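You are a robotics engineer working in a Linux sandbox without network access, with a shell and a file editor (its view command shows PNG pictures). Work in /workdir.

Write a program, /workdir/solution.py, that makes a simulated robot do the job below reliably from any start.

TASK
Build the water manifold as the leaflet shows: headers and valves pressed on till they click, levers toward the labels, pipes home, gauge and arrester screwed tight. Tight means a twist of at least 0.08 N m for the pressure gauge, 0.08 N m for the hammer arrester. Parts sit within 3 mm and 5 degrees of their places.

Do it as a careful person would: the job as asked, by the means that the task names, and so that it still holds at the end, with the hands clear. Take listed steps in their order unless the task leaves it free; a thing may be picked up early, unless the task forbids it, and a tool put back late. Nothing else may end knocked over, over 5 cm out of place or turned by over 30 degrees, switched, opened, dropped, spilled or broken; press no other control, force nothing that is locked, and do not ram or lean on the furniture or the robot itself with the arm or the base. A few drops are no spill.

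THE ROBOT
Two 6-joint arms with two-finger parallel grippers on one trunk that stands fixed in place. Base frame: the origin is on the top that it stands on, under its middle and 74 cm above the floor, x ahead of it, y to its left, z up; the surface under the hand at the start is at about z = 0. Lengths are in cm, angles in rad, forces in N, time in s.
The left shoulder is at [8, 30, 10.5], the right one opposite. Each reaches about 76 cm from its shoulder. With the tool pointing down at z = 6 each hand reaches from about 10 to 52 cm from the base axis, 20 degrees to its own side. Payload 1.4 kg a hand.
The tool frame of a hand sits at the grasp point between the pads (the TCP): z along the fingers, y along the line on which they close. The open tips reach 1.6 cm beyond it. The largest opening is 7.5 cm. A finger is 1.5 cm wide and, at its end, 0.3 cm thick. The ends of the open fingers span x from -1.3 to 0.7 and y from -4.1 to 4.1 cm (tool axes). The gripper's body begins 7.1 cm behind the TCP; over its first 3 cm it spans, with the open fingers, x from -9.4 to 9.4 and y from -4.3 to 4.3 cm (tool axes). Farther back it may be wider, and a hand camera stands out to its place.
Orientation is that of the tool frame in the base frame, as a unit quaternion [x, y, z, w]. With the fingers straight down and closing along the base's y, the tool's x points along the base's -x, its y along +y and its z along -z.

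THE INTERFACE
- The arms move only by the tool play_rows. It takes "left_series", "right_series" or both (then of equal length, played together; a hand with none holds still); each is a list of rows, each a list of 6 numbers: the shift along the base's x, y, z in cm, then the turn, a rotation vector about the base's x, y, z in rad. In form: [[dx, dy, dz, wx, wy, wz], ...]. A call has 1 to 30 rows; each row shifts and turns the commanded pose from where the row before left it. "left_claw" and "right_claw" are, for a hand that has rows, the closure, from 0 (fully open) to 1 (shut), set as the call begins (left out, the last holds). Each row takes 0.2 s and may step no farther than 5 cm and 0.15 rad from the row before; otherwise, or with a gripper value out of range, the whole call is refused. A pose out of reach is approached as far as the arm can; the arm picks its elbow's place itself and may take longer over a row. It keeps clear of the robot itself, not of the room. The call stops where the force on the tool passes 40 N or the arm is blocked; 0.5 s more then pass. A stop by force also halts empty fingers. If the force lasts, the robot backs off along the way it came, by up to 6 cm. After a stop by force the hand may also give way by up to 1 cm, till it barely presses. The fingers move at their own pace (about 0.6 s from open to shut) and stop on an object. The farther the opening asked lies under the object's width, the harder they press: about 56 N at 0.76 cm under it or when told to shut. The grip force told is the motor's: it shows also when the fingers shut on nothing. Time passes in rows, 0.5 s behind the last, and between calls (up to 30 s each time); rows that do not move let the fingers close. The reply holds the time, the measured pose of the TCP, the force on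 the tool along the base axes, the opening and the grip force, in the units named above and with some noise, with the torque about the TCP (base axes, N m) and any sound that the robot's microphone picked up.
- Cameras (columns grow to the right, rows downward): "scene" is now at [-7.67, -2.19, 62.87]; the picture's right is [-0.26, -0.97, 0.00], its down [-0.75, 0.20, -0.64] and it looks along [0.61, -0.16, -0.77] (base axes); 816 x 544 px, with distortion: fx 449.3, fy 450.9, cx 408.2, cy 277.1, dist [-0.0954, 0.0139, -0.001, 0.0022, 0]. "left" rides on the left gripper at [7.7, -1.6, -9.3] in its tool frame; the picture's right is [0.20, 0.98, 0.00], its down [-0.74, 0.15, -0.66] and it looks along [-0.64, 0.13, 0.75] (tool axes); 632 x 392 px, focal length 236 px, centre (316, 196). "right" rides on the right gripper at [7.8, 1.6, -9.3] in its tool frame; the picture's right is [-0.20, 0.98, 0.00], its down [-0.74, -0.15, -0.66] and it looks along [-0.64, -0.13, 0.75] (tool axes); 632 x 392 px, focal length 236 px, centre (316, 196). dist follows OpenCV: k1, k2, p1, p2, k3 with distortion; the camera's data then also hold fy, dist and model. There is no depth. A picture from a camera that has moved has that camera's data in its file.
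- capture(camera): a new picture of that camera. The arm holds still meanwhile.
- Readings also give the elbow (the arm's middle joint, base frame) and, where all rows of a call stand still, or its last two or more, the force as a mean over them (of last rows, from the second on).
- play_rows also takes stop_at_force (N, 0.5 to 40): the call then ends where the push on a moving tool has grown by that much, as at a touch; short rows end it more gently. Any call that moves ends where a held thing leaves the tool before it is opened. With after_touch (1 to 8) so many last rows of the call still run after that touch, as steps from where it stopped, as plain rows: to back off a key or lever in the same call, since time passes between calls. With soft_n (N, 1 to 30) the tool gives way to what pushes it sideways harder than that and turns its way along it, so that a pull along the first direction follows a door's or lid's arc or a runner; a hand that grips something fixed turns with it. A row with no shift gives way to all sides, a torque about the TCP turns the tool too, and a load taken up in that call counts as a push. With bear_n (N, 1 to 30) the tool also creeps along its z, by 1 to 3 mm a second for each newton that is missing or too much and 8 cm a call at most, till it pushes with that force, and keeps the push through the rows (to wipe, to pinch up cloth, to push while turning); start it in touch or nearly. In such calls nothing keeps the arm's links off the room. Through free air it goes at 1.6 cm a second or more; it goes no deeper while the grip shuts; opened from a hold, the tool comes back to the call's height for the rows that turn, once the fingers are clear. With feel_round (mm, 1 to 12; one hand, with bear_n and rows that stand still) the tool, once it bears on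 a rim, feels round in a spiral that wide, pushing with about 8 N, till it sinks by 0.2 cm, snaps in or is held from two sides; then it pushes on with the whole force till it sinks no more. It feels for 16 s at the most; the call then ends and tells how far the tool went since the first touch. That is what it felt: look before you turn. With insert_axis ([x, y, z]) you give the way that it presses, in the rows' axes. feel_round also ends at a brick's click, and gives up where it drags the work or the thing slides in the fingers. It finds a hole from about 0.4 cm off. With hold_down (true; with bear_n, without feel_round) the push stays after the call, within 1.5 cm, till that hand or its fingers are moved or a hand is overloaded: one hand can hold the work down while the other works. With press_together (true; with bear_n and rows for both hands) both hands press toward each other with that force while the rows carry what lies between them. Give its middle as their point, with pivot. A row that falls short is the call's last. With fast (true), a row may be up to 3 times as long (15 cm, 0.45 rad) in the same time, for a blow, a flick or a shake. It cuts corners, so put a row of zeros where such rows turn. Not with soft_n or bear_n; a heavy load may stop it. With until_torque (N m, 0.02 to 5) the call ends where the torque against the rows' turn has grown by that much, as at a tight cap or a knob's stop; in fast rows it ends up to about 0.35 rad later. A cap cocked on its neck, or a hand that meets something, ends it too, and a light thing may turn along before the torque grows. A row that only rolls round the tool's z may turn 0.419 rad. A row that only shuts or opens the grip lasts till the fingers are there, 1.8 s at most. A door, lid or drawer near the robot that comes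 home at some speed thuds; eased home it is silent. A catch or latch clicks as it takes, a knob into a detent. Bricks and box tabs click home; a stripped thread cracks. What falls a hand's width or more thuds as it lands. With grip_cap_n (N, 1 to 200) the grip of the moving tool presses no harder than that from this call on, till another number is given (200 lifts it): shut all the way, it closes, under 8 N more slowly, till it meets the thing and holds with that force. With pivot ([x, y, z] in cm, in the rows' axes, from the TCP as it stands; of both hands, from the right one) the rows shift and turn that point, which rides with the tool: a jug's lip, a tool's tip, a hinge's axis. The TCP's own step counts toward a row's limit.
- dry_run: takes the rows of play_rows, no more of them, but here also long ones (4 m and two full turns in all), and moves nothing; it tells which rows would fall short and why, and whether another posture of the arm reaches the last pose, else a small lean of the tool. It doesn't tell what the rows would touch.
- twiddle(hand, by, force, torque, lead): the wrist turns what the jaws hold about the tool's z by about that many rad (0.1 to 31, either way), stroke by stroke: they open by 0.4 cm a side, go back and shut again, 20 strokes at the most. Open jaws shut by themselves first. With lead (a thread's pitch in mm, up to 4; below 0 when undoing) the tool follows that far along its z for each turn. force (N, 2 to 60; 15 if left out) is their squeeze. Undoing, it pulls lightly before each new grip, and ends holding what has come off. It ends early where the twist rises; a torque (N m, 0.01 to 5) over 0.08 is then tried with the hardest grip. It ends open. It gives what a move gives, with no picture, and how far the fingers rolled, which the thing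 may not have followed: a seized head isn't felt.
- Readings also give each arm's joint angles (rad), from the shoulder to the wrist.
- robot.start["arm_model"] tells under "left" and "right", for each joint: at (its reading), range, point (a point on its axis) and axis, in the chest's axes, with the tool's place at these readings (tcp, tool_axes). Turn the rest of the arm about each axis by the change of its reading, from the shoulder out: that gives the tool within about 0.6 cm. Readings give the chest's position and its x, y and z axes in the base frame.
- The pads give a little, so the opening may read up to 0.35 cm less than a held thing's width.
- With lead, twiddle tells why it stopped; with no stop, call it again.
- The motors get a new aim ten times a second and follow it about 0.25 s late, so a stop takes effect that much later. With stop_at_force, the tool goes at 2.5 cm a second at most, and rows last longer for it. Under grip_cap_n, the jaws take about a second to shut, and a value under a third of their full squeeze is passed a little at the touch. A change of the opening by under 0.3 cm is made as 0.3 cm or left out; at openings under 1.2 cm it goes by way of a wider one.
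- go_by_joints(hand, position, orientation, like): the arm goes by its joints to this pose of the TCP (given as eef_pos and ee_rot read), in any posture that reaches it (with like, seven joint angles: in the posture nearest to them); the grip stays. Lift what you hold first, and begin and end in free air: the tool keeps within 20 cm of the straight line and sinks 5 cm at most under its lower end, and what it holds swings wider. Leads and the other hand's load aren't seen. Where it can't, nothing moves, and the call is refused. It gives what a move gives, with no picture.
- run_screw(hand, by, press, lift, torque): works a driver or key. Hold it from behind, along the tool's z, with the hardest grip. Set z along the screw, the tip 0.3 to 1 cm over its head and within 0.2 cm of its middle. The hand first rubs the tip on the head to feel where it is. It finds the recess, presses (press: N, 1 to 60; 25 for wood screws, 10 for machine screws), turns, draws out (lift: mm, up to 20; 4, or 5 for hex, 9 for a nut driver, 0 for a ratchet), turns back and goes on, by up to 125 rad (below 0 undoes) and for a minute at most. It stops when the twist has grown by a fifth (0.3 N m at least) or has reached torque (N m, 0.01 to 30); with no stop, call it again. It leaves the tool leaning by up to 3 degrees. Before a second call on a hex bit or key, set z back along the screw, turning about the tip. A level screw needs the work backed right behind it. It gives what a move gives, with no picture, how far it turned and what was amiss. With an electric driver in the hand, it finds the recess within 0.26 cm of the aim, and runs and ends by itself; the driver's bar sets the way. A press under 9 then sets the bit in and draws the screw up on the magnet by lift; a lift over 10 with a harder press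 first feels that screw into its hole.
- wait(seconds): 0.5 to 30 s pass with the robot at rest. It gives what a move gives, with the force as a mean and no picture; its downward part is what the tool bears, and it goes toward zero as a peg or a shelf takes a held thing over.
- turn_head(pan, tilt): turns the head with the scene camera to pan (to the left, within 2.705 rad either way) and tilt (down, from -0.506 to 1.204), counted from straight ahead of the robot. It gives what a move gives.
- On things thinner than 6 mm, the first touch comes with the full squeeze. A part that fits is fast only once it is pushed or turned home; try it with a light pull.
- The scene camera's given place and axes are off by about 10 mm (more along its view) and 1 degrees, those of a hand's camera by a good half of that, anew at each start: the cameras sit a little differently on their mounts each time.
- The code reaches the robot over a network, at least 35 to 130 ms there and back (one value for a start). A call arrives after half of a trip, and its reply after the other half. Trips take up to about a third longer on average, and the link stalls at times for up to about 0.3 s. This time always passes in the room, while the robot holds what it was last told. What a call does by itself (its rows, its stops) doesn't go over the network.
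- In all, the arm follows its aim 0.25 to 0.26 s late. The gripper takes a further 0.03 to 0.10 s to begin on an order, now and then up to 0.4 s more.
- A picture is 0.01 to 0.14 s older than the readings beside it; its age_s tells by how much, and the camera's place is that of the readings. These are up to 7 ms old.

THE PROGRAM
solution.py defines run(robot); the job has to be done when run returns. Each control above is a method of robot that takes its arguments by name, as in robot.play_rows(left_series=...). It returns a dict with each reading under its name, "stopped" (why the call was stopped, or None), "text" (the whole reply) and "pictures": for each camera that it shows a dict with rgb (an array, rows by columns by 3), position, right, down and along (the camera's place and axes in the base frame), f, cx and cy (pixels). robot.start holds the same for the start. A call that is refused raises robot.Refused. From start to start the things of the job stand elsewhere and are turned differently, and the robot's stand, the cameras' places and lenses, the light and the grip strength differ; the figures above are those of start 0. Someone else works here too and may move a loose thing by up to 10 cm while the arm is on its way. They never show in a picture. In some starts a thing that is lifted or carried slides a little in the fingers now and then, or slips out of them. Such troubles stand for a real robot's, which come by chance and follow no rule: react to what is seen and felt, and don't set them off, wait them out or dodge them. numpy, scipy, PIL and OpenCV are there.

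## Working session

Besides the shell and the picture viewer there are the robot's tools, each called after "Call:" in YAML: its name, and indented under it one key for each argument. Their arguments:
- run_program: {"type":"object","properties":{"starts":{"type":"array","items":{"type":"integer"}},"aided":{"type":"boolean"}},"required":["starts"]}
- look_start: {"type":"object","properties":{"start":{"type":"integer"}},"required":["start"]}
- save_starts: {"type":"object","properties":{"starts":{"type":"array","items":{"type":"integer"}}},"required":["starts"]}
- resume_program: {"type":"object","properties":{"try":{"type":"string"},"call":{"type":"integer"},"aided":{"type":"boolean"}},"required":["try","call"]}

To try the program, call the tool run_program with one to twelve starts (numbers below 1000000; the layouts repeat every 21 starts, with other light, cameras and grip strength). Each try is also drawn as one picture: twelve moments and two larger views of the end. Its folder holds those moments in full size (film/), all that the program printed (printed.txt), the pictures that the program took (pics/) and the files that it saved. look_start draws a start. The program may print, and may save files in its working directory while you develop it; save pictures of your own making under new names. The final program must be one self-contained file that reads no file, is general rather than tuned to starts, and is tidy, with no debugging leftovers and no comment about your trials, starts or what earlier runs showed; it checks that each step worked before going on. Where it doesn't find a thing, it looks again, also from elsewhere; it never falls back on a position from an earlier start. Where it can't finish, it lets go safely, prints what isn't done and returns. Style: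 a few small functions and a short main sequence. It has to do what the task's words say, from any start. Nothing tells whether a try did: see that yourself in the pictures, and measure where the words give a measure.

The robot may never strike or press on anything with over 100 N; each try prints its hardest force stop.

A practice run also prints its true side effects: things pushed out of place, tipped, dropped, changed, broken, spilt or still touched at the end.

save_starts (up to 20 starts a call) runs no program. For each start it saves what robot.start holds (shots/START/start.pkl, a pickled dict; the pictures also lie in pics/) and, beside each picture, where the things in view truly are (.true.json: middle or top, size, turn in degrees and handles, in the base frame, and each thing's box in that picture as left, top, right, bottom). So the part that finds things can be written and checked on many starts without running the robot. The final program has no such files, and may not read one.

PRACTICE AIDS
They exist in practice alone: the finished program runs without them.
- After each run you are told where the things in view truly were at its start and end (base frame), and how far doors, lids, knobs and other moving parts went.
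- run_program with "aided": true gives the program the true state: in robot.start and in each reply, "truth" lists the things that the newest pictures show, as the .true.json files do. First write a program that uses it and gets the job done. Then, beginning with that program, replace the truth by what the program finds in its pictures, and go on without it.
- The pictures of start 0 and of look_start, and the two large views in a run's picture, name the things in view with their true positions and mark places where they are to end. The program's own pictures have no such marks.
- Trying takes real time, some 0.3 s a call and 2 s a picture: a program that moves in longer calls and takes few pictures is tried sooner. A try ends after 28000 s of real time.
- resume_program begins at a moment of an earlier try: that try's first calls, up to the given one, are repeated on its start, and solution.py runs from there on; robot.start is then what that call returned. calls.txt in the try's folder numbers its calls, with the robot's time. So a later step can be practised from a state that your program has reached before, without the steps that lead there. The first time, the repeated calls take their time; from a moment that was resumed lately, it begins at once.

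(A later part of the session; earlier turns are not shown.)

```bash
cd /workdir; wc -l src/*; ls dev; cat src/10_math.py src/15_kin.py src/20_body.py src/30_kit.py
```

```text
   76 src/10_math.py
   52 src/15_kin.py
  106 src/20_body.py
  119 src/30_kit.py
  156 src/40_view.py
  170 src/45_find.py
  191 src/50_arm.py
   21 src/55_seats.py
  239 src/60_bench.py
  220 src/70_plan.py
  341 src/80_steps.py
  124 src/90_main.py
 1815 total
build.sh
c1.py
c2.py
c3.py
cam.py
crop.py
d1.py
d2.py
d3.py
d4.py
dn.py
dryS.pkl
dv.py
dv2.py
e1.py
e2.py
ed.py
eps23.pkl
ev.py
ev2.py
ev3.py
ev4.py
ev5.py
ex1.py
ex2.py
ex3.py
ex4.py
ex5.py
ex6.py
ex7.py
ex8.py
exbase.py
f1.py
f2.py
f3.py
f4.py
fake.py
fr1.py
fr2.py
fr3.py
fr4.py
g1.py
g2.py
g3.py
g4.py
geo.py
h4.pkl
hooks.py
k1.py
k2.py
k3.py
k4.py
k5.py
k6.py
k7.py
k8.py
kin.py
kin0.py
l1.py
lg.sh
mont.py
old70.py
p1.py
p2.py
p3.py
p4.py
p5.py
p6.py
p7.py
parts0.py
r1.py
resume.txt
s1.py
s2.py
s3.py
s4.py
s5.py
s6.py
sb.sh
t1.py
t2.py
t3.py
t4.py
t5.py
t6.py
t7.py
t8.py
t9.py
tm.py
tracks.pkl
tracks2.pkl
trk0.py
trk1.py
txt.py
u1.py
u2.py
u3.py
u4.py
u5.py
u6.py
u7.py
u8.py
views6.pkl
whoami.py
"""Builds the kitchen water manifold. Lengths are in cm and angles in rad; poses are 4 x 4 matrices."""
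from copy import copy
from dataclasses import dataclass, replace
from functools import cached_property, lru_cache
from itertools import product
from types import SimpleNamespace

import cv2
import numpy as np
from scipy.linalg import hadamard
from scipy.optimize import least_squares
from scipy.spatial import ConvexHull
from scipy.spatial.transform import Rotation

# ---------------------------------------------------------------- poses

EX, EY, EZ = np.eye(3)
HERE = np.eye(4)
DEG = np.pi / 180
norm = np.linalg.norm


def unit(v):
    v = np.asarray(v, float)
    return v / (norm(v) + 1e-12)


def rot(v):
    a = norm(v) + 1e-12
    x, y, z = np.asarray(v) / a
    K = np.array([[0, -z, y], [z, 0, -x], [-y, x, 0]])
    return np.eye(3) + np.sin(a) * K + (1 - np.cos(a)) * K @ K


def rotvec(R):
    return Rotation.from_matrix(R).as_rotvec()


def pose(R, p=(0, 0, 0)):
    T = np.zeros((*R.shape[:-2], 4, 4))
    T[..., :3, :3], T[..., :3, 3], T[..., 3, 3] = R, p, 1
    return T


def shift(p):
    return pose(np.eye(3), p)


def turn(v, about=(0, 0, 0)):
    R = rot(v)
    return pose(R, about - R @ about)


def inv(T):
    return pose(T[:3, :3].T, -T[:3, :3].T @ T[:3, 3])


def apply(T, pts):
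    return np.asarray(pts, float) @ T[:3, :3].T + T[:3, 3]


def frame(p, z, x):
    """The pose at p with this z axis, and its x axis as near to x as can be."""
    z = unit(z)
    x = unit(x - z * np.dot(x, z))
    return pose(np.column_stack([x, np.cross(z, x), z]), p)


def step_between(A, B):
    return np.r_[B[:3, 3] - A[:3, 3], rotvec(B[:3, :3] @ A[:3, :3].T)]


def angle(a, b):
    return np.arccos(np.clip(np.dot(unit(a), unit(b)), -1, 1))


# ---------------------------------------------------------------- kinematics

SIDE = {"left": -1.0, "right": 1.0}
Q_LOW = np.array([-2.583, -1.536, 0.035, -1.536, 0.035, -2.059])
Q_HIGH = np.array([3.019, 2.059, 3.054, 1.536, 3.107, 2.059])
UPPER, FORE, FORE_BEND = 26.4, np.hypot(24.5, 6.0), np.arctan2(6.0, 24.5)
WRIST, DOWN = np.array([-4.4, 0, -16.63]), np.diag([-1.0, 1.0, -1.0])


def hinge(axis, a):
    K, a = np.cross(np.eye(3), axis), np.asarray(a)[..., None, None]
    return np.eye(3) + np.sin(a) * K + (1 - np.cos(a)) * (K @ K)


def links(hand, q):
    """The tool's pose, and the places of shoulder, elbow, fourth joint and wrist; q may be an array of postures."""
    s, (q1, q2, q3, q4, q5, q6) = SIDE[hand], np.moveaxis(q, -1, 0)
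    R1 = hinge(EZ, s * q1)
    shoulder = (6.0, -30 * s, 10.5) + 2 * R1[..., 0]
    elbow = shoulder + UPPER * (R1 @ hinge(EY, q2))[..., 2]
    fourth = elbow + FORE * (R1 @ hinge(EY, q2 + q3 - FORE_BEND))[..., 2]
    R4 = R1 @ hinge(EY, q2 + q3 + q4 - np.pi)
    wrist = fourth - 7.4 * R4[..., 2]
    R = R4 @ hinge(EX, s * (np.pi / 2 - q5)) @ hinge(EZ, -s * q6) @ DOWN
    return pose(R, wrist - R @ WRIST), (shoulder, elbow, fourth, wrist)


def forward(hand, q):
    return links(hand, q)[0]


def inverse(hand, T):
    """The joint angles for a tool pose, or for an array of them; a stretched arm where it is out of reach."""
    s, R = SIDE[hand], T[..., :3, :3] @ DOWN
    x, y, z = np.moveaxis(T[..., :3, :3] @ WRIST + T[..., :3, 3] - (6.0, -30 * s, 10.5), -1, 0)
    yaw = np.arctan2(y, x)
    cos, sin = np.cos(yaw)[..., None], np.sin(yaw)[..., None]
    ahead, aside = cos * R[..., 0, :] + sin * R[..., 1, :], cos * R[..., 1, :] - sin * R[..., 0, :]
    pitch, lean = np.arctan2(ahead[..., 2], R[..., 2, 2]), np.arcsin(np.clip(aside[..., 2], -1, 1))
    u, v = np.hypot(x, y) - 2 + 7.4 * np.sin(pitch), z + 7.4 * np.cos(pitch)
    c = np.clip((u * u + v * v - UPPER ** 2 - FORE ** 2) / (2 * UPPER * FORE), -1, 1)
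    bend = np.arccos(c)
    q2, q3 = np.arctan2(u, v) - np.arctan2(FORE * np.sin(bend), UPPER + FORE * c), bend + FORE_BEND
    roll = np.arctan2(aside[..., 0], aside[..., 1])
    return np.stack([s * yaw, q2, q3, pitch + np.pi - q2 - q3, np.pi / 2 + s * lean, -s * roll], -1)


def leeway(q):
    """How far postures are from the joints' limits and from a stretched elbow."""
    return np.minimum(np.minimum(q - Q_LOW, Q_HIGH - q).min(-1), q[..., 2] - FORE_BEND - 0.25)


# ---------------------------------------------------------------- shapes

# Each colour as (lightness, warmth, greenness); the last one stands for any background.
COLOURS = {"brass": (0, 1, 0.55), "copper": (0, 1, -0.48), "red": (0, 1, -1.4), "blue": (0, -0.5, -0.15),
           "wood": (0, 0.55, 0), "grey": (0, 0, 0), "white": (0.35, 0.15, 0), "dark": (-0.35, 0.1, 0),
           "cream": (0.3, 0.28, 0.14), "any": (0, 0.4, 0)}
BRASS, COPPER, RED, BLUE, WOOD, GREY, WHITE, DARK, CREAM, ANY = range(len(COLOURS))
SHADES = np.array(list(COLOURS.values()), np.float32)
ALONG_X, ALONG_Y = turn(90 * DEG * EY), turn(-90 * DEG * EX)


def lathe(outline, T=HERE, sides=24):
    """Corners of a round solid with this (radius, height) outline."""
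    a = (np.arange(sides) + 0.5) * 2 * np.pi / sides
    k = 2 / (1 + np.cos(np.pi / sides))
    return apply(T, np.vstack([np.c_[k * r * np.cos(a), k * r * np.sin(a), 0 * a + z] for r, z in outline]))


def rod(r, z0, z1, T=HERE, sides=24):
    return lathe([(r, z0), (r, z1)], T, sides)


def box(x, y, z, bevel=0.0):
    lo, hi = np.array([x, y, z], float).T
    signs = np.array(list(product((-1, 1), repeat=3)))
    cuts = bevel * (1 - np.eye(3)) if bevel else [0.0]
    return np.vstack([(lo + hi) / 2 + signs * ((hi - lo) / 2 - cut) for cut in cuts])


class Body:
    """A rigid thing made of convex solids, each given as (colour, corners)."""

    def __init__(self, solids):
        self.solids = solids
        self.colour = np.array([c for c, _ in solids])
        self.verts = np.vstack([p for _, p in solids])
        planes, edges, first, v0, f0 = [], [], [], 0, 0
        for k, (_, pts) in enumerate(solids):
            hull = ConvexHull(pts)
            eq, face = np.unique(hull.equations.round(5), axis=0, return_inverse=True)
            face = face.ravel()
            i, j = np.nonzero(face[:, None] < face[hull.neighbors])
            edges.append(np.c_[hull.simplices[i, (j + 1) % 3] + v0, hull.simplices[i, (j + 2) % 3] + v0,
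                               face[i] + f0, face[hull.neighbors[i, j]] + f0, 0 * i + k])
            planes.append(eq)
            first.append(f0)
            v0, f0 = v0 + len(pts), f0 + len(eq)
        self.planes, self.edges = np.vstack(planes).astype(np.float32), np.vstack(edges)
        self.first = np.array(first)
        self.lo, self.hi = self.verts.min(0), self.verts.max(0)
        self.mid = (self.lo + self.hi) / 2

    def cast(self, eye, rays):
        """For each ray, how far along it the body begins (inf if it misses) and with which solid."""
        far, solid = np.full(len(rays), np.inf), np.zeros(len(rays), int)
        a, b = (self.lo - eye) / (rays + 1e-12), (self.hi - eye) / (rays + 1e-12)
        near = np.maximum(np.minimum(a, b).max(1), 0) <= np.maximum(a, b).min(1)
        if near.any():
            slope = np.float32(rays[near]) @ self.planes[:, :3].T + np.float32(1e-12)
            t = -np.float32(self.planes[:, :3] @ eye + self.planes[:, 3]) / slope
            enter = np.maximum.reduceat(np.where(slope < 0, t, 0), self.first, axis=1)
            leave = np.minimum.reduceat(np.where(slope > 0, t, np.inf), self.first, axis=1)
            enter[enter >= leave] = np.inf
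            far[near], solid[near] = enter.min(1), enter.argmin(1)
        return far, solid

    def gap(self, pts, within=3.0):
        """About how far points lie outside the body; beyond 'within', its bounding box stands for it."""
        gap = norm(np.maximum(np.maximum(self.lo - pts, pts - self.hi), 0), axis=1)
        near = gap < within
        if near.any():
            d = np.float32(pts[near]) @ self.planes[:, :3].T + self.planes[:, 3]
            gap[near] = np.maximum.reduceat(d, self.first, axis=1).min(1)
        return gap

    @cached_property
    def wire(self):
        """Points along the edges, about half a centimetre apart."""
        a, b = self.verts[self.edges[:, 0]], self.verts[self.edges[:, 1]]
        pts = np.vstack([self.verts] + [np.linspace(p, q, int(norm(q - p) / 0.6) + 2) for p, q in zip(a, b)])
        return pts[np.unique((pts / 0.4).round(), axis=0, return_index=True)[1]]

    def rim(self, eye, spacing):
        """Points on the solids' outlines as seen from eye, with their edges."""
        facing = self.planes[:, :3] @ eye + self.planes[:, 3] > 0
        edges = self.edges[facing[self.edges[:, 2]] != facing[self.edges[:, 3]]]
        a, b = self.verts[edges[:, 0]], self.verts[edges[:, 1]]
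        span = norm(np.cross(a - eye, b - eye), axis=1) / norm(a - eye, axis=1) / norm(b - eye, axis=1) + 1e-9
        ends = np.cumsum(span)
        at = np.arange(spacing / 2, span.sum() - 1e-6, spacing)
        k = np.searchsorted(ends, at)
        return b[k] + (a - b)[k] * ((ends[k] - at) / span[k])[:, None], edges[k]


def clearance(things, scene, enough=3.0):
    """About the smallest gap between two scenes, each a list of (body, pose); 'enough' if it is wider."""
    least = enough
    for (a, A), (b, B) in product(things, scene):
        for p, q, T in ((a, b, inv(B) @ A), (b, a, inv(A) @ B)):
            pts = apply(T, p.verts)
            if max((pts.min(0) - q.hi).max(), (q.lo - pts.max(0)).max()) > least:
                break
            least = min(least, q.gap(apply(T, p.wire), max(least, 0.01)).min())
    return least


# ---------------------------------------------------------------- the kit
# A part's frame has its origin under the part and is turned as the part sits on the plate: x away from the
# labels, y toward the inlets. The plate's frame has its origin in the middle of its top.

PITCH = 5.5
BOARD_TOP, PLATE_TOP = 0.9, 1.8
COLD_ROW, HOT_ROW, FIRST_OUTLET = -3.5, 6.5, 8.8
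RACK_HOLES = [(x, y, BOARD_TOP - PLATE_TOP) for x in (4.5, 11.5) for y in (-25, -31, -37)]


def stud_at(outlets):
    return -PITCH * (outlets - 1) - 6.3


def header_body(band, outlets):
    axis, stud = shift(1.6 * EZ) @ ALONG_Y, stud_at(outlets)
    solids = [(COPPER, rod(1.4, stud + 4.6, 2.8, axis)), (band, rod(1.4, stud + 3.0, stud + 4.6, axis)),
              (COPPER, rod(1.4, stud + 1.4, stud + 3.0, axis)), (COPPER, rod(1.1, 5.6, 7.6, axis)),
              (BRASS, box((-1.6, 1.6), (2.8, 5.6), (0, 3.2), 0.2)),
              (BRASS, box((-1.6, 1.6), (stud - 1.4, stud + 1.4), (0, 3.2), 0.2)),
              (BRASS, rod(0.47, 3.2, 4.35, shift(stud * EY), 16))]
    for k in range(outlets):
        at = shift(-PITCH * k * EY)
        solids += [(COPPER, lathe([(0.78, 3.35), (0.78, 5.5), (0.68, 5.6)], at, 16)), (COPPER, rod(1, 2, 3.35, at, 16))]
    return Body(solids)


def valve_body(lever):
    return Body([(WHITE, rod(1.15, 0, 0.3)), (WHITE, rod(1.15, 6.5, 6.8)),
                 (BRASS, rod(1.16, 0.3, 2.4)), (BRASS, rod(1.16, 4.4, 6.5)),
                 (BRASS, lathe([(1.0, 2.4), (1.1, 3.4), (1.0, 4.4)], sides=16)),
                 (BRASS, rod(0.5, -1.8, -0.9, shift(3.4 * EZ) @ ALONG_X, 12)),
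                 (lever, box((-2.22, -1.8), (-0.7, 0.7), (2.7, 6.4), 0.12))])


def plate_body():
    def label(colour, x, y, height, width):
        return colour, box((x - height / 2, x + height / 2), (y - width / 2, y + width / 2), (-0.01, 0.005))

    solids = [(GREY, box((-10, 10), (-18, 18), (-0.4, 0)))]
    for row, outlets, colour in ((COLD_ROW, 4, BLUE), (HOT_ROW, 2, RED)):
        stud = FIRST_OUTLET + stud_at(outlets)
        solids += [label(CREAM, row - 3.8, FIRST_OUTLET - PITCH * k, 1.85, 4.65) for k in range(outlets)]
        solids += [label(colour, row - 3.8, stud, 2.0, 5.0)]
        prong = [(1.45, 0), (1.95, 0), (1.45, 2.13), (1.7, 2.72), (1.95, 2.72)]
        for y, side in product((FIRST_OUTLET + 2.2, stud + 2.0), (-1, 1)):
            solids.append((WHITE, np.array([(row + side * x, y + b, z) for x, z in prong for b in (-0.58, 0.58)])))
    return Body(solids)


def fixture_bodies():
    """What comes with the plate, in its frame: table, board, pipe rack, pegs and leaflet."""
    top = BOARD_TOP - PLATE_TOP
    pegs = [(x, y) for x in (-12.5, -5) for y in (-24, -31, -38)] + [(-6, 38), (6, 38)]
    leaflet = [(x, y, z) for x, z in ((17.6, -PLATE_TOP), (30, 26), (42, -PLATE_TOP)) for y in (-21, 21)]
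    return [Body([solid]) for solid in (
        (WOOD, box((-46, 38), (-58, 58), (-6, -PLATE_TOP))), (WOOD, box((-17.5, 17.5), (-44, 44), (-PLATE_TOP, top))),
        (WOOD, box((2.5, 13.5), (-39.5, -22.5), (top, top + 1.8))), (WHITE, np.array(leaflet)),
        *((WOOD, rod(0.65, top, top + 1.0, shift((x, y, 0)), 8)) for x, y in pegs))]


@lru_cache(None)
def finger_body(width):
    """The fingers and the palm, in the tool's frame."""
    levels = ((1.6, 0, 0.3, -0.43), (-0.74, 0.03, 0.66, -2.37), (-5.2, 0.42, 2.45, -6.7), (-6.1, 0.45, 2.45, -7.7))
    solids = []
    for side in (-1, 1):
        rings = [[(x, side * (width / 2 + y), z) for x in (0.7, back) for y in ys] for z, *ys, back in levels]
        solids += [(DARK, np.array(a + b)) for a, b in zip(rings, rings[1:])]
    return Body(solids + [(ANY, box((-9.4, 0.75), (-width / 2 - 2.5, -width / 2 + 2.5), (-7.4, -6.2))),
                          (ANY, box((-9.4, -4), (width / 2 - 2.5, width / 2 + 2.5), (-7.4, -6.2))),
                          (ANY, box((-7.5, -1.2), (-4.9, 4.9), (-10.1, -7)))])


@lru_cache(None)
def hand_body(width):
    """All of the hand, with its camera and wrist."""
    return Body(finger_body(width).solids + [(ANY, box((6, 9.4), (-3.2, 3.2), (-13, -7.1))),
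                                             (ANY, box((-8.5, 9.4), (-3.2, 3.2), (-15, -11))),
                                             (ANY, rod(4, -20.5, -15, shift(WRIST[0] * EX), 8))])


@dataclass(eq=False)
class Kind:
    """A sort of part: its shape, the colour to look for, and the ways in which it may rest."""
    name: str
    family: str
    body: Body
    key: int
    rests: tuple
    weight: float
    round: bool = False


FIXTURES = fixture_bodies()
LINKS = [Body([(DARK, rod(4.2, -3.5, length + 3.5, sides=8))]) for length in (7, UPPER, FORE, 7.4)]
TRUNK = [(Body([(DARK, solid)]), HERE) for solid in (
    rod(3, 0, 60, shift((-3, 0, 0)), 8), box((-6, 6), (-25, 25), (0, 3)), box((2.4, 9.6), (-40, 40), (0, 1)),
    *(rod(4, 0, 8, shift((6, y, 0)), 12) for y in (-30, 30)))]
UPRIGHT, ON_END = HERE, turn(np.pi * EX)
HEADER_RESTS = (UPRIGHT, ALONG_X, inv(ALONG_X))
SHAKY = (ON_END, *(turn(roll * DEG * EY) @ ALONG_Y for roll in (-90, 90)))  # found so at times, but never put down so
VALVE_RESTS = (*(turn(roll * DEG * EY) @ ALONG_Y for roll in (-13, -167)), UPRIGHT, *SHAKY)
NUT = (BRASS, rod(1.03, 0, 1.3))
PLATE = Kind("mounting plate", "plate", plate_body(), BLUE, (UPRIGHT,), 0)
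COLD = Kind("cold water header", "header", header_body(BLUE, 4), BLUE, HEADER_RESTS, 6.3)
HOT = Kind("hot water header", "header", header_body(RED, 2), RED, HEADER_RESTS, 5.2)
GAUGE = Kind("pressure gauge", "gauge", Body([
    (WHITE, rod(2.29, 4.5, 4.6, sides=36)), (DARK, rod(2.5, 2.4, 4.55, sides=36)), NUT,
    (BRASS, rod(0.52, 1.3, 2.4, sides=12))]), GREY, (UPRIGHT, ON_END, ALONG_X), 1.4, True)
ARRESTER = Kind("hammer arrester", "arrester", Body([
    (COPPER, lathe([(0.8, 1.3), (1.24, 2.0), (1.24, 8.45), (0.37, 9.4)])), NUT]), COPPER, (ALONG_X, UPRIGHT), 1.6, True)
BLUE_VALVE, RED_VALVE = (Kind(name + " lever valve", "valve", valve_body(colour), BRASS, VALVE_RESTS, 1.3)
                         for name, colour in (("blue", BLUE), ("red", RED)))
BLUE_PIPE, RED_PIPE, WHITE_PIPE = (
    Kind(name + " plastic pipe", "pipe", Body([(colour, rod(0.787, 0, 9))]), min(colour, GREY), (UPRIGHT, ALONG_X), 0.1, True)
    for name, colour in (("blue", BLUE), ("red", RED), ("white", WHITE)))
```

```bash
cd /workdir; cat src/40_view.py src/45_find.py
```

```text
# ---------------------------------------------------------------- pictures
# A scene is a list of (body, pose).

class View:
    """An undistorted picture; T is the pose of its camera."""

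    def __init__(self, pic):
        self.focal = np.array([pic["f"], pic.get("fy", pic["f"])])
        self.centre = np.array([pic["cx"] - 0.5, pic["cy"] - 0.5])
        rgb = np.ascontiguousarray(pic["rgb"])
        if "dist" in pic:
            K = np.vstack([np.c_[np.diag(self.focal), self.centre], EZ])
            rgb = cv2.undistort(rgb, K, np.asarray(pic["dist"], float))
        self.rgb, self.size = np.float32(rgb), np.array(rgb.shape[1::-1])
        axes = np.column_stack([pic["right"], pic["down"], pic["along"]])
        self.T = pose(Rotation.from_matrix(axes).as_matrix(), pic["position"])

    def project(self, pts, T=HERE):
        c = apply(inv(self.T) @ T, pts)
        return c[..., :2] / np.maximum(c[..., 2:], 0.5) * self.focal + self.centre

    def rays(self, uv):
        return np.c_[(uv - self.centre) / self.focal, np.ones(len(uv))] @ self.T[:3, :3].T

    def on_level(self, uv, z):
        d = self.rays(uv)
        return self.T[:3, 3] + d * ((z - self.T[2, 3]) / np.minimum(d[:, 2], -1e-3))[:, None]

    def grid(self, step):
        return np.mgrid[step // 2:self.size[0]:step, step // 2:self.size[1]:step].reshape(2, -1).T

    def inside(self, uv, border=4):
        return ((uv > border) & (uv < self.size - 1 - border)).all(-1)

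    def sample(self, image, uv):
        uv = np.clip(uv + 0.5, 0, self.size - 1).astype(int)
        return image[uv[..., 1], uv[..., 0]]

    def cast(self, scene, uv):
        """What these pixels should show: depth, number of the solid (0 on: of the first body) and colour."""
        rays, count = self.rays(uv), 0
        far, solid, colour = np.full(len(uv), np.inf), np.full(len(uv), -1), np.full(len(uv), ANY)
        for body, T in scene:
            d, k = body.cast(apply(inv(T), self.T[:3, 3]), rays @ T[:3, :3])
            hit = d < far
            far[hit], solid[hit], colour[hit] = d[hit], count + k[hit], body.colour[k[hit]]
            count += len(body.solids)
        return far, solid, colour

    def balance(self, scene):
        """Works out shades that don't depend on the light, taking the wood and the plate as the standard."""
        mix = np.float32([[1 / 6] * 3, [1, 0, -1], [-2.34, 4, -1.66]])
        shade = cv2.transform(np.log(cv2.GaussianBlur(self.rgb, (0, 0), 0.6) + 10), mix)
        uv = self.grid(20)
        colour = self.cast(scene, uv)[2]
        known = (colour == WOOD) | (colour == GREY)
        shade -= np.median((self.sample(shade, uv) - SHADES[colour])[known if known.sum() > 20 else ...], 0)
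        self.shade = np.clip(shade, np.float32([-9, -0.5, -1.4]), np.float32([9, 1, 0.56]))
        self.glint = np.clip((self.rgb.min(2) - 170) / 50, 0, 1)
        hues = np.vstack([SHADES[:GREY, 1:], [(0.15, 0)]]).astype(np.float32)
        self.hue = np.argmin([(self.shade[..., 1] - a) ** 2 + (self.shade[..., 2] - b) ** 2 for a, b in hues], 0)
        return self

    def outline(self, body, T, others, spacing=3.0):
        """The visible points of a body's outline, with their normals and the colours on either side."""
        pts, edges = body.rim(apply(inv(T), self.T[:3, 3]), spacing / self.focal[0])
        uv, depth = self.project(pts, T), apply(inv(self.T) @ T, pts)[:, 2]
        ok = self.inside(uv) & (depth > 2)
        pts, edges, uv, depth = pts[ok], edges[ok], uv[ok], depth[ok]
        along = self.project(pts + 0.01 * (body.verts[edges[:, 1]] - body.verts[edges[:, 0]]), T) - uv
        out = self.project(pts + 0.01 * (body.planes[edges[:, 2], :3] + body.planes[edges[:, 3], :3]), T) - uv
        n = along[:, ::-1] * (1, -1)
        n *= (np.sign((n * out).sum(1)) / (norm(n, axis=1) + 1e-12))[:, None]
        far, solid, colour = (a.reshape(2, -1) for a in self.cast([(body, T), *others], np.r_[uv - 1.2 * n, uv + 1.2 * n]))
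        ok = (solid[0] == edges[:, 4]) & (far[1] > depth - 0.3) & (colour[0] != colour[1])
        return SimpleNamespace(pts=pts[ok], uv=uv[ok], n=n[ok], inner=colour[0][ok], outer=colour[1][ok])

    def edges_near(self, line, reach):
        """How far along its normal the real edge lies from each outline point, and how clear it is."""
        s, rows = np.arange(-reach - 3, reach + 3.01, 0.5), np.arange(len(line.uv))
        xy = np.float32(line.uv[:, None] + s[:, None] * line.n[:, None])
        aside = np.float32(line.n[:, None, ::-1] * (1, -1))

        def profile(image):
            return sum(cv2.remap(image, xy + k * aside, None, cv2.INTER_LINEAR, borderMode=cv2.BORDER_REPLICATE)
                       for k in (-1, 0, 1)) / 3

        def fall(f, w):
            c, n = np.cumsum(f, 1) - f / 2, f.shape[1]
            return (2 * c[:, 6:n - 6] - c[:, 6 - w:n - 6 - w] - c[:, 6 + w:n - 6 + w]) / w

        shade, shiny = profile(self.shade), (line.inner <= COPPER) & ~np.isin(line.outer, (WHITE, CREAM))
        shade += (SHADES[line.inner][:, None] - shade) * (profile(self.glint) * shiny[:, None])[..., None]
        contrast = SHADES[line.inner] - SHADES[line.outer]
        clear = (fall(shade, 5) * (contrast / norm(contrast, axis=1)[:, None])[:, None]).sum(2)
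        s = s[6:-6]
        k = np.argmax(clear * np.exp(-0.5 * (s / reach) ** 2), 1)
        rgb = profile(self.rgb)
        sharp = (fall(rgb, 3) * fall(rgb, 6)[rows, k][:, None]).sum(2)
        j = np.clip(np.argmax(np.where(abs(np.arange(len(s)) - k[:, None]) <= 2, sharp, -1e9), 1), 1, len(s) - 2)
        a, b, c = sharp[rows, j - 1], sharp[rows, j], sharp[rows, j + 1]
        return s[j] + 0.5 * np.clip(0.5 * (a - c) / np.minimum(a - 2 * b + c, -1e-6), -1, 1), clear[rows, k]


def fit(view, body, T, others, spread, reaches=(7, 4, 3, 2, 2), pivot=None, start=None):
    """Moves a body from T until its outline lies on the picture's edges. spread tells how far it may be from
    T (shifts and turns about pivot, in the view's frame). Returns the pose, the share of the outline that
    matches, and the number of outline points."""
    pivot = apply(T, body.mid) if pivot is None else pivot
    guess, T = T, T if start is None else start
    for reach in reaches:
        line = view.outline(body, T, others)
        if len(line.uv) < 8:
            return SimpleNamespace(T=T, match=0.0, count=0, info=np.zeros((6, 6)))
        offset, clear = view.edges_near(line, reach)
        pts = apply(T, line.pts)
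        c = apply(inv(view.T), pts)
        slope = np.c_[line.n, -(line.n * c[:, :2]).sum(1) / c[:, 2]] * view.focal[0] / c[:, 2:] @ view.T[:3, :3].T
        moved = T @ inv(guess)
        J = np.c_[slope, np.cross(pts - apply(moved, pivot), slope)]
        gone = np.r_[apply(moved, pivot) - pivot, rotvec(moved[:3, :3])]
        prior, x = np.diag((reach / np.asarray(spread)) ** 2), np.zeros(6)
        for width in (0.8, 0.6, 0.4, 0.3, 0.3):
            w = (clear > 0.1) / (1 + ((offset - J @ x) / (reach * width)) ** 2)
            info = J.T @ (w[:, None] * J)
            x = np.linalg.solve(info + prior, J.T @ (w * offset) - prior @ gone)
        T = shift(x[:3]) @ turn(x[3:], apply(moved, pivot)) @ T
    match = np.mean((abs(offset - J @ x) < 1.0) & (clear > 0.1))
    return SimpleNamespace(T=T, match=match, count=len(pts), info=info / reach ** 2)


def likeliest(view, body, T, others, moves, count=3):
    """The few of these moves of a body that bring its outline onto the picture's edges best."""
    line = view.outline(body, T, others, 5.0)
    if len(line.uv) < 8:
        return []
    uv = view.project(apply(T, line.pts) @ moves[:, :3, :3].transpose(0, 2, 1) + moves[:, None, :3, 3])
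    shade, contrast = cv2.GaussianBlur(view.shade, (0, 0), 1.3), SHADES[line.inner] - SHADES[line.outer]
    inner, outer = (view.sample(shade, uv + side * line.n) for side in (-2.5, 2.5))
    score = np.clip(((inner - outer) * contrast / norm(contrast, axis=1)[:, None]).sum(2), -0.2, 0.4).mean(1)
    found = []
    for _ in range(count):
        found.append(score.argmax())
        score[norm(uv - uv[found[-1]], axis=2).mean(1) < 7] = -9
    return [moves[k] @ T for k in found]


def track(view, body, T, others, spread, reach=20):
    """Like fit, for a body that may be as many as reach pixels from where it is expected in the picture."""
    eye, ray = view.T[:3, 3], unit(apply(T, body.mid) - view.T[:3, 3])
    steps = np.arange(-reach, reach + 1, 2) / view.focal[0]
    swings = np.array([turn(frame(eye, ray, view.T[:3, 0])[:3, :2] @ v, eye) for v in product(steps, steps)])
    fits = [fit(view, body, T, others, spread, start=start) for start in [T] + likeliest(view, body, T, others, swings)]
    return max(fits, key=lambda f: f.match * min(f.count, 40))


# ---------------------------------------------------------------- finding parts

@dataclass(eq=False)
class Part:
    kind: Kind
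    T: np.ndarray
    match: float = 1.0
    sure: bool = False  # seen clearly and from close by

    @property
    def place(self):
        return apply(self.T, self.kind.body.mid)


@lru_cache(None)
def core_points(kind):
    """Points along the middle of each solid, with their hues."""
    pts, hues = [], []
    for colour, corners in kind.body.solids:
        lo, hi = corners.min(0), corners.max(0)
        half = np.maximum((hi - lo) / 2 - max(0.5, (hi - lo).min() / 2), 0)
        axes = [np.linspace(-h, h, 1 + min(int(1.5 * h), 4)) if h > 0.7 else [0] for h in half]
        pts += [(lo + hi) / 2 + p for p in product(*axes)]
        hues += [min(colour, GREY)] * (len(pts) - len(hues))
    return np.array(pts), np.array(hues)


@lru_cache(None)
def stencil(kind, rest):
    """For a way of resting: the pose about an anchor of the key colour, the anchor's height, and marks
    (point, hue, weight) that tell where a hue should show and, by weights below zero, where it shouldn't."""
    pts, hues = core_points(kind)
    T = shift(-apply(kind.rests[rest], pts[hues == kind.key].mean(0))) @ kind.rests[rest]
    verts = apply(T, kind.body.verts)
    weights = 1 / np.sqrt(np.bincount(hues)[hues])
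    a = np.arange(0, 2 * np.pi, np.pi / 6)
    ways = np.c_[np.cos(a), np.sin(a), 0 * a]
    level = verts[np.argmax(verts @ ways.T, 0)] * (1, 1, 0) + 0.9 * ways
    main = np.bincount(hues).argmax()
    marks = np.r_[apply(T, pts), level], np.r_[hues, [main] * 12], np.r_[weights / weights.sum(), [-0.06] * 12]
    return T, -verts[:, 2].min(), marks


def guesses(view, kind, seeds, ground, count):
    """Rough poses of a kind whose marks agree with the picture, anchored at the seed pixels; the best first."""
    maps = np.stack([cv2.GaussianBlur(np.float32(view.hue == hue), (0, 0), 1.2) for hue in range(GREY + 1)], -1)
    found = []
    for rest, R in enumerate(kind.rests):
        T, height, (marks, hues, weights) = stencil(kind, rest)
        spots = view.on_level(seeds, BOARD_TOP + height)
        spots = view.on_level(seeds, ground(spots) + height)
        spots = spots[np.unique((spots / 0.5).round(), axis=0, return_index=True)[1]]
        steps = 1 if kind.round and abs(R[2, 2]) > 0.9 else max(24, int(3 * norm(kind.body.hi - kind.body.lo)))
        turns = [turn(EZ * 2 * np.pi * k / steps) for k in range(steps)]
        score = np.zeros((steps, len(spots)))
        for k, Z in enumerate(turns):
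            uv = np.clip(view.project(spots[:, None] + apply(Z, marks)) + 0.5, 0, view.size - 1).astype(int)
            score[k] = maps[uv[..., 1], uv[..., 0], hues] @ weights
        for _ in range(count if len(spots) else 0):
            k, i = np.unravel_index(score.argmax(), score.shape)
            if score[k, i] < 0.25:
                break
            found.append((score[k, i], shift(spots[i]) @ turns[k] @ T))
            alike = abs((np.arange(steps) - k + steps // 2) % steps - steps // 2) <= steps // 6
            score[np.ix_(alike, norm(spots - spots[i], axis=1) < 2.2)] = 0
    return found


def colour_match(view, part, others):
    """The pixels within a part's outline; how well their hues agree with it, all colours counting alike; and how
    many more of them agree with it than with what lies behind."""
    uv = view.project(part.kind.body.verts, part.T)
    lo, hi = np.maximum(uv.min(0), 0), np.minimum(uv.max(0), view.size - 1)
    step = max(1.0, np.sqrt(np.prod(np.maximum(hi - lo, 0)) / 2500))
    uv = np.mgrid[lo[0]:hi[0]:step, lo[1]:hi[1]:step].reshape(2, -1).T
    far, _, colour = view.cast([(part.kind.body, part.T)], uv)
    uv, far, colour = (a[np.isfinite(far)] for a in (uv, far, colour))
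    behind, _, backdrop = view.cast(others, uv)
    uv, colour, backdrop = (a[far < behind + 0.3] for a in (uv, colour, np.where(backdrop == ANY, WOOD, backdrop)))
    if len(uv) < 10:
        return SimpleNamespace(uv=uv, agreement=0.0, unseen=True, gain=0.0)
    hue, want = view.sample(view.hue, uv), np.minimum(colour, GREY)
    lit = np.clip(view.sample(view.shade, uv)[:, 0] / (SHADES[colour, 0] * 0.5 + 1e-6), 0, 1)
    right = np.select([hue == want, (want <= COPPER) & (view.sample(view.glint, uv) > 0.5),
                       (want + hue == COPPER + RED) & (hue * want > 0), (want == GREY) & (hue == WOOD)],
                      [np.where(colour >= WHITE, lit, 1), 1, 0.6, 0.4])
    weights = 1 / np.sqrt(np.bincount(colour)[colour])
    unseen = any(np.sum((want == mark) & (hue == mark)) < 4 for mark in (RED, BLUE) if mark in part.kind.body.colour)
    return SimpleNamespace(uv=uv, agreement=right @ weights / weights.sum() * (0.8 if unseen else 1), unseen=unseen,
                           gain=(right - (hue == np.minimum(backdrop, GREY))).sum() * step ** 2)


def overlap(a, b):
    """Whether two parts would take up the same room."""
    return any((p.kind.body.gap(apply(inv(p.T) @ q.T, core_points(q.kind)[0]), 1.0) < 0.05).any()
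               for p, q in ((a, b), (b, a)))


def alike(a, b):
    corners = box(*np.c_[a.kind.body.lo, a.kind.body.hi]) * (EZ if a.kind.round else 1)
    return a.kind is b.kind and norm(apply(a.T, corners) - apply(b.T, corners), axis=1).max() < 1.0


def suspects(view, kinds, others, ground, region, count=8):
    """Rough guesses at parts of these kinds within region (a test for points), the likeliest first."""
    uv, rough = view.grid(2), []
    uv = uv[region(view.on_level(uv, 3.0))]
    for key in sorted({kind.key for kind in kinds}):
        seeds = uv[view.sample(cv2.erode(np.uint8(view.hue == key), np.ones((2, 2))), uv) > 0]
        seeds = seeds[np.unique((view.on_level(seeds, 3.0) / 0.4).round(), axis=0, return_index=True)[1]]
        seeds = seeds[np.isin(view.cast(others, seeds)[2], (WOOD, ANY) + (GREY,) * (key != GREY))]
        rough += [Part(kind, T, score) for kind in kinds if kind.key == key and len(seeds)
                  for score, T in guesses(view, kind, seeds, ground, count)]
    return sorted(rough, key=lambda part: -part.match)


def lookalikes(part):
    """What a part is easily taken for: itself rolled over, a valve end for end or of the other colour."""
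    if part.kind.family == "header":
        poses = [part.T @ turn(k * 90 * DEG * EY, 1.6 * EZ) for k in (1, 2, 3)]
        return [Part(part.kind, T) for T in poses if T[2, 2] > -0.5]
    if part.kind.family == "valve":
        flipped = part.T @ turn(np.pi * EX, part.kind.body.mid)
        return [Part(kind, T) for kind in (BLUE_VALVE, RED_VALVE) for T in (part.T, flipped)] + [
            Part(part.kind, part.T @ turn(roll * DEG * EZ)) for roll in (-40, 40)]
    return []


def weigh(view, rough, others, known=()):
    """Fits guessed parts to a picture's edges, and weighs the evidence for each."""
    found = list(known)
    for guess in rough:
        body, scale = guess.kind.body, view.focal[0] / norm(guess.place - view.T[:3, 3])
        size = norm(body.hi - body.lo)
        near = [(other, T) for other, T in others if hides(view, other, T, guess.place, size / 2 + 2)]
        if any(alike(guess, f.part) for f in found) or colour_match(view, guess, near).agreement < 0.3:
            continue
        reaches = [r for r in (18, 11) if r < scale * size / 15] + [7, 4, 3, 2, 2]
        seen = fit(view, body, guess.T, near, (1.5, 1.5, 0.4, 1.5 / size, 1.5 / size, 0.4), reaches)
        if seen.count > max(10, 0.4 * len(view.outline(body, seen.T, []).uv)):
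            colours = colour_match(view, Part(guess.kind, seen.T), near)
            match = seen.match * colours.agreement
            part = Part(guess.kind, seen.T, match, match > 0.45 and scale > 8 and not colours.unseen)
            found.append(SimpleNamespace(part=part, uv=colours.uv, evidence=colours.gain * np.sqrt(match) * (1 + 0.05 * guess.sure)))
    return found


def winners(view, found):
    """Of parts that would explain the same pixels or take the same room, the one with the most evidence."""
    kept = []
    for f in sorted(found, key=lambda f: -f.evidence):
        taken = np.isfinite(view.cast([(p.kind.body, p.T) for p in kept], f.uv)[0])
        if f.part.match > 0.3 and taken.mean() < 0.4 and not any(overlap(f.part, other) for other in kept):
            kept.append(f.part)
    return kept


def recognise(view, rough, others):
    """Which of these guessed parts, or of their lookalikes, a picture shows."""
    found = weigh(view, rough, others)
    return winners(view, weigh(view, [p for part in winners(view, found) for p in lookalikes(part)], others, found))


def hides(view, body, T, point, radius):
    """Whether a body may show in a picture within radius of a point."""
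    eye, middle = view.T[:3, 3], apply(T, body.mid)
    spans = [np.arcsin(min(1.0, r / norm(p - eye))) for p, r in ((point, radius), (middle, norm(body.hi - body.mid)))]
    return max(spans) > 1.5 or angle(point - eye, middle - eye) < sum(spans)
```

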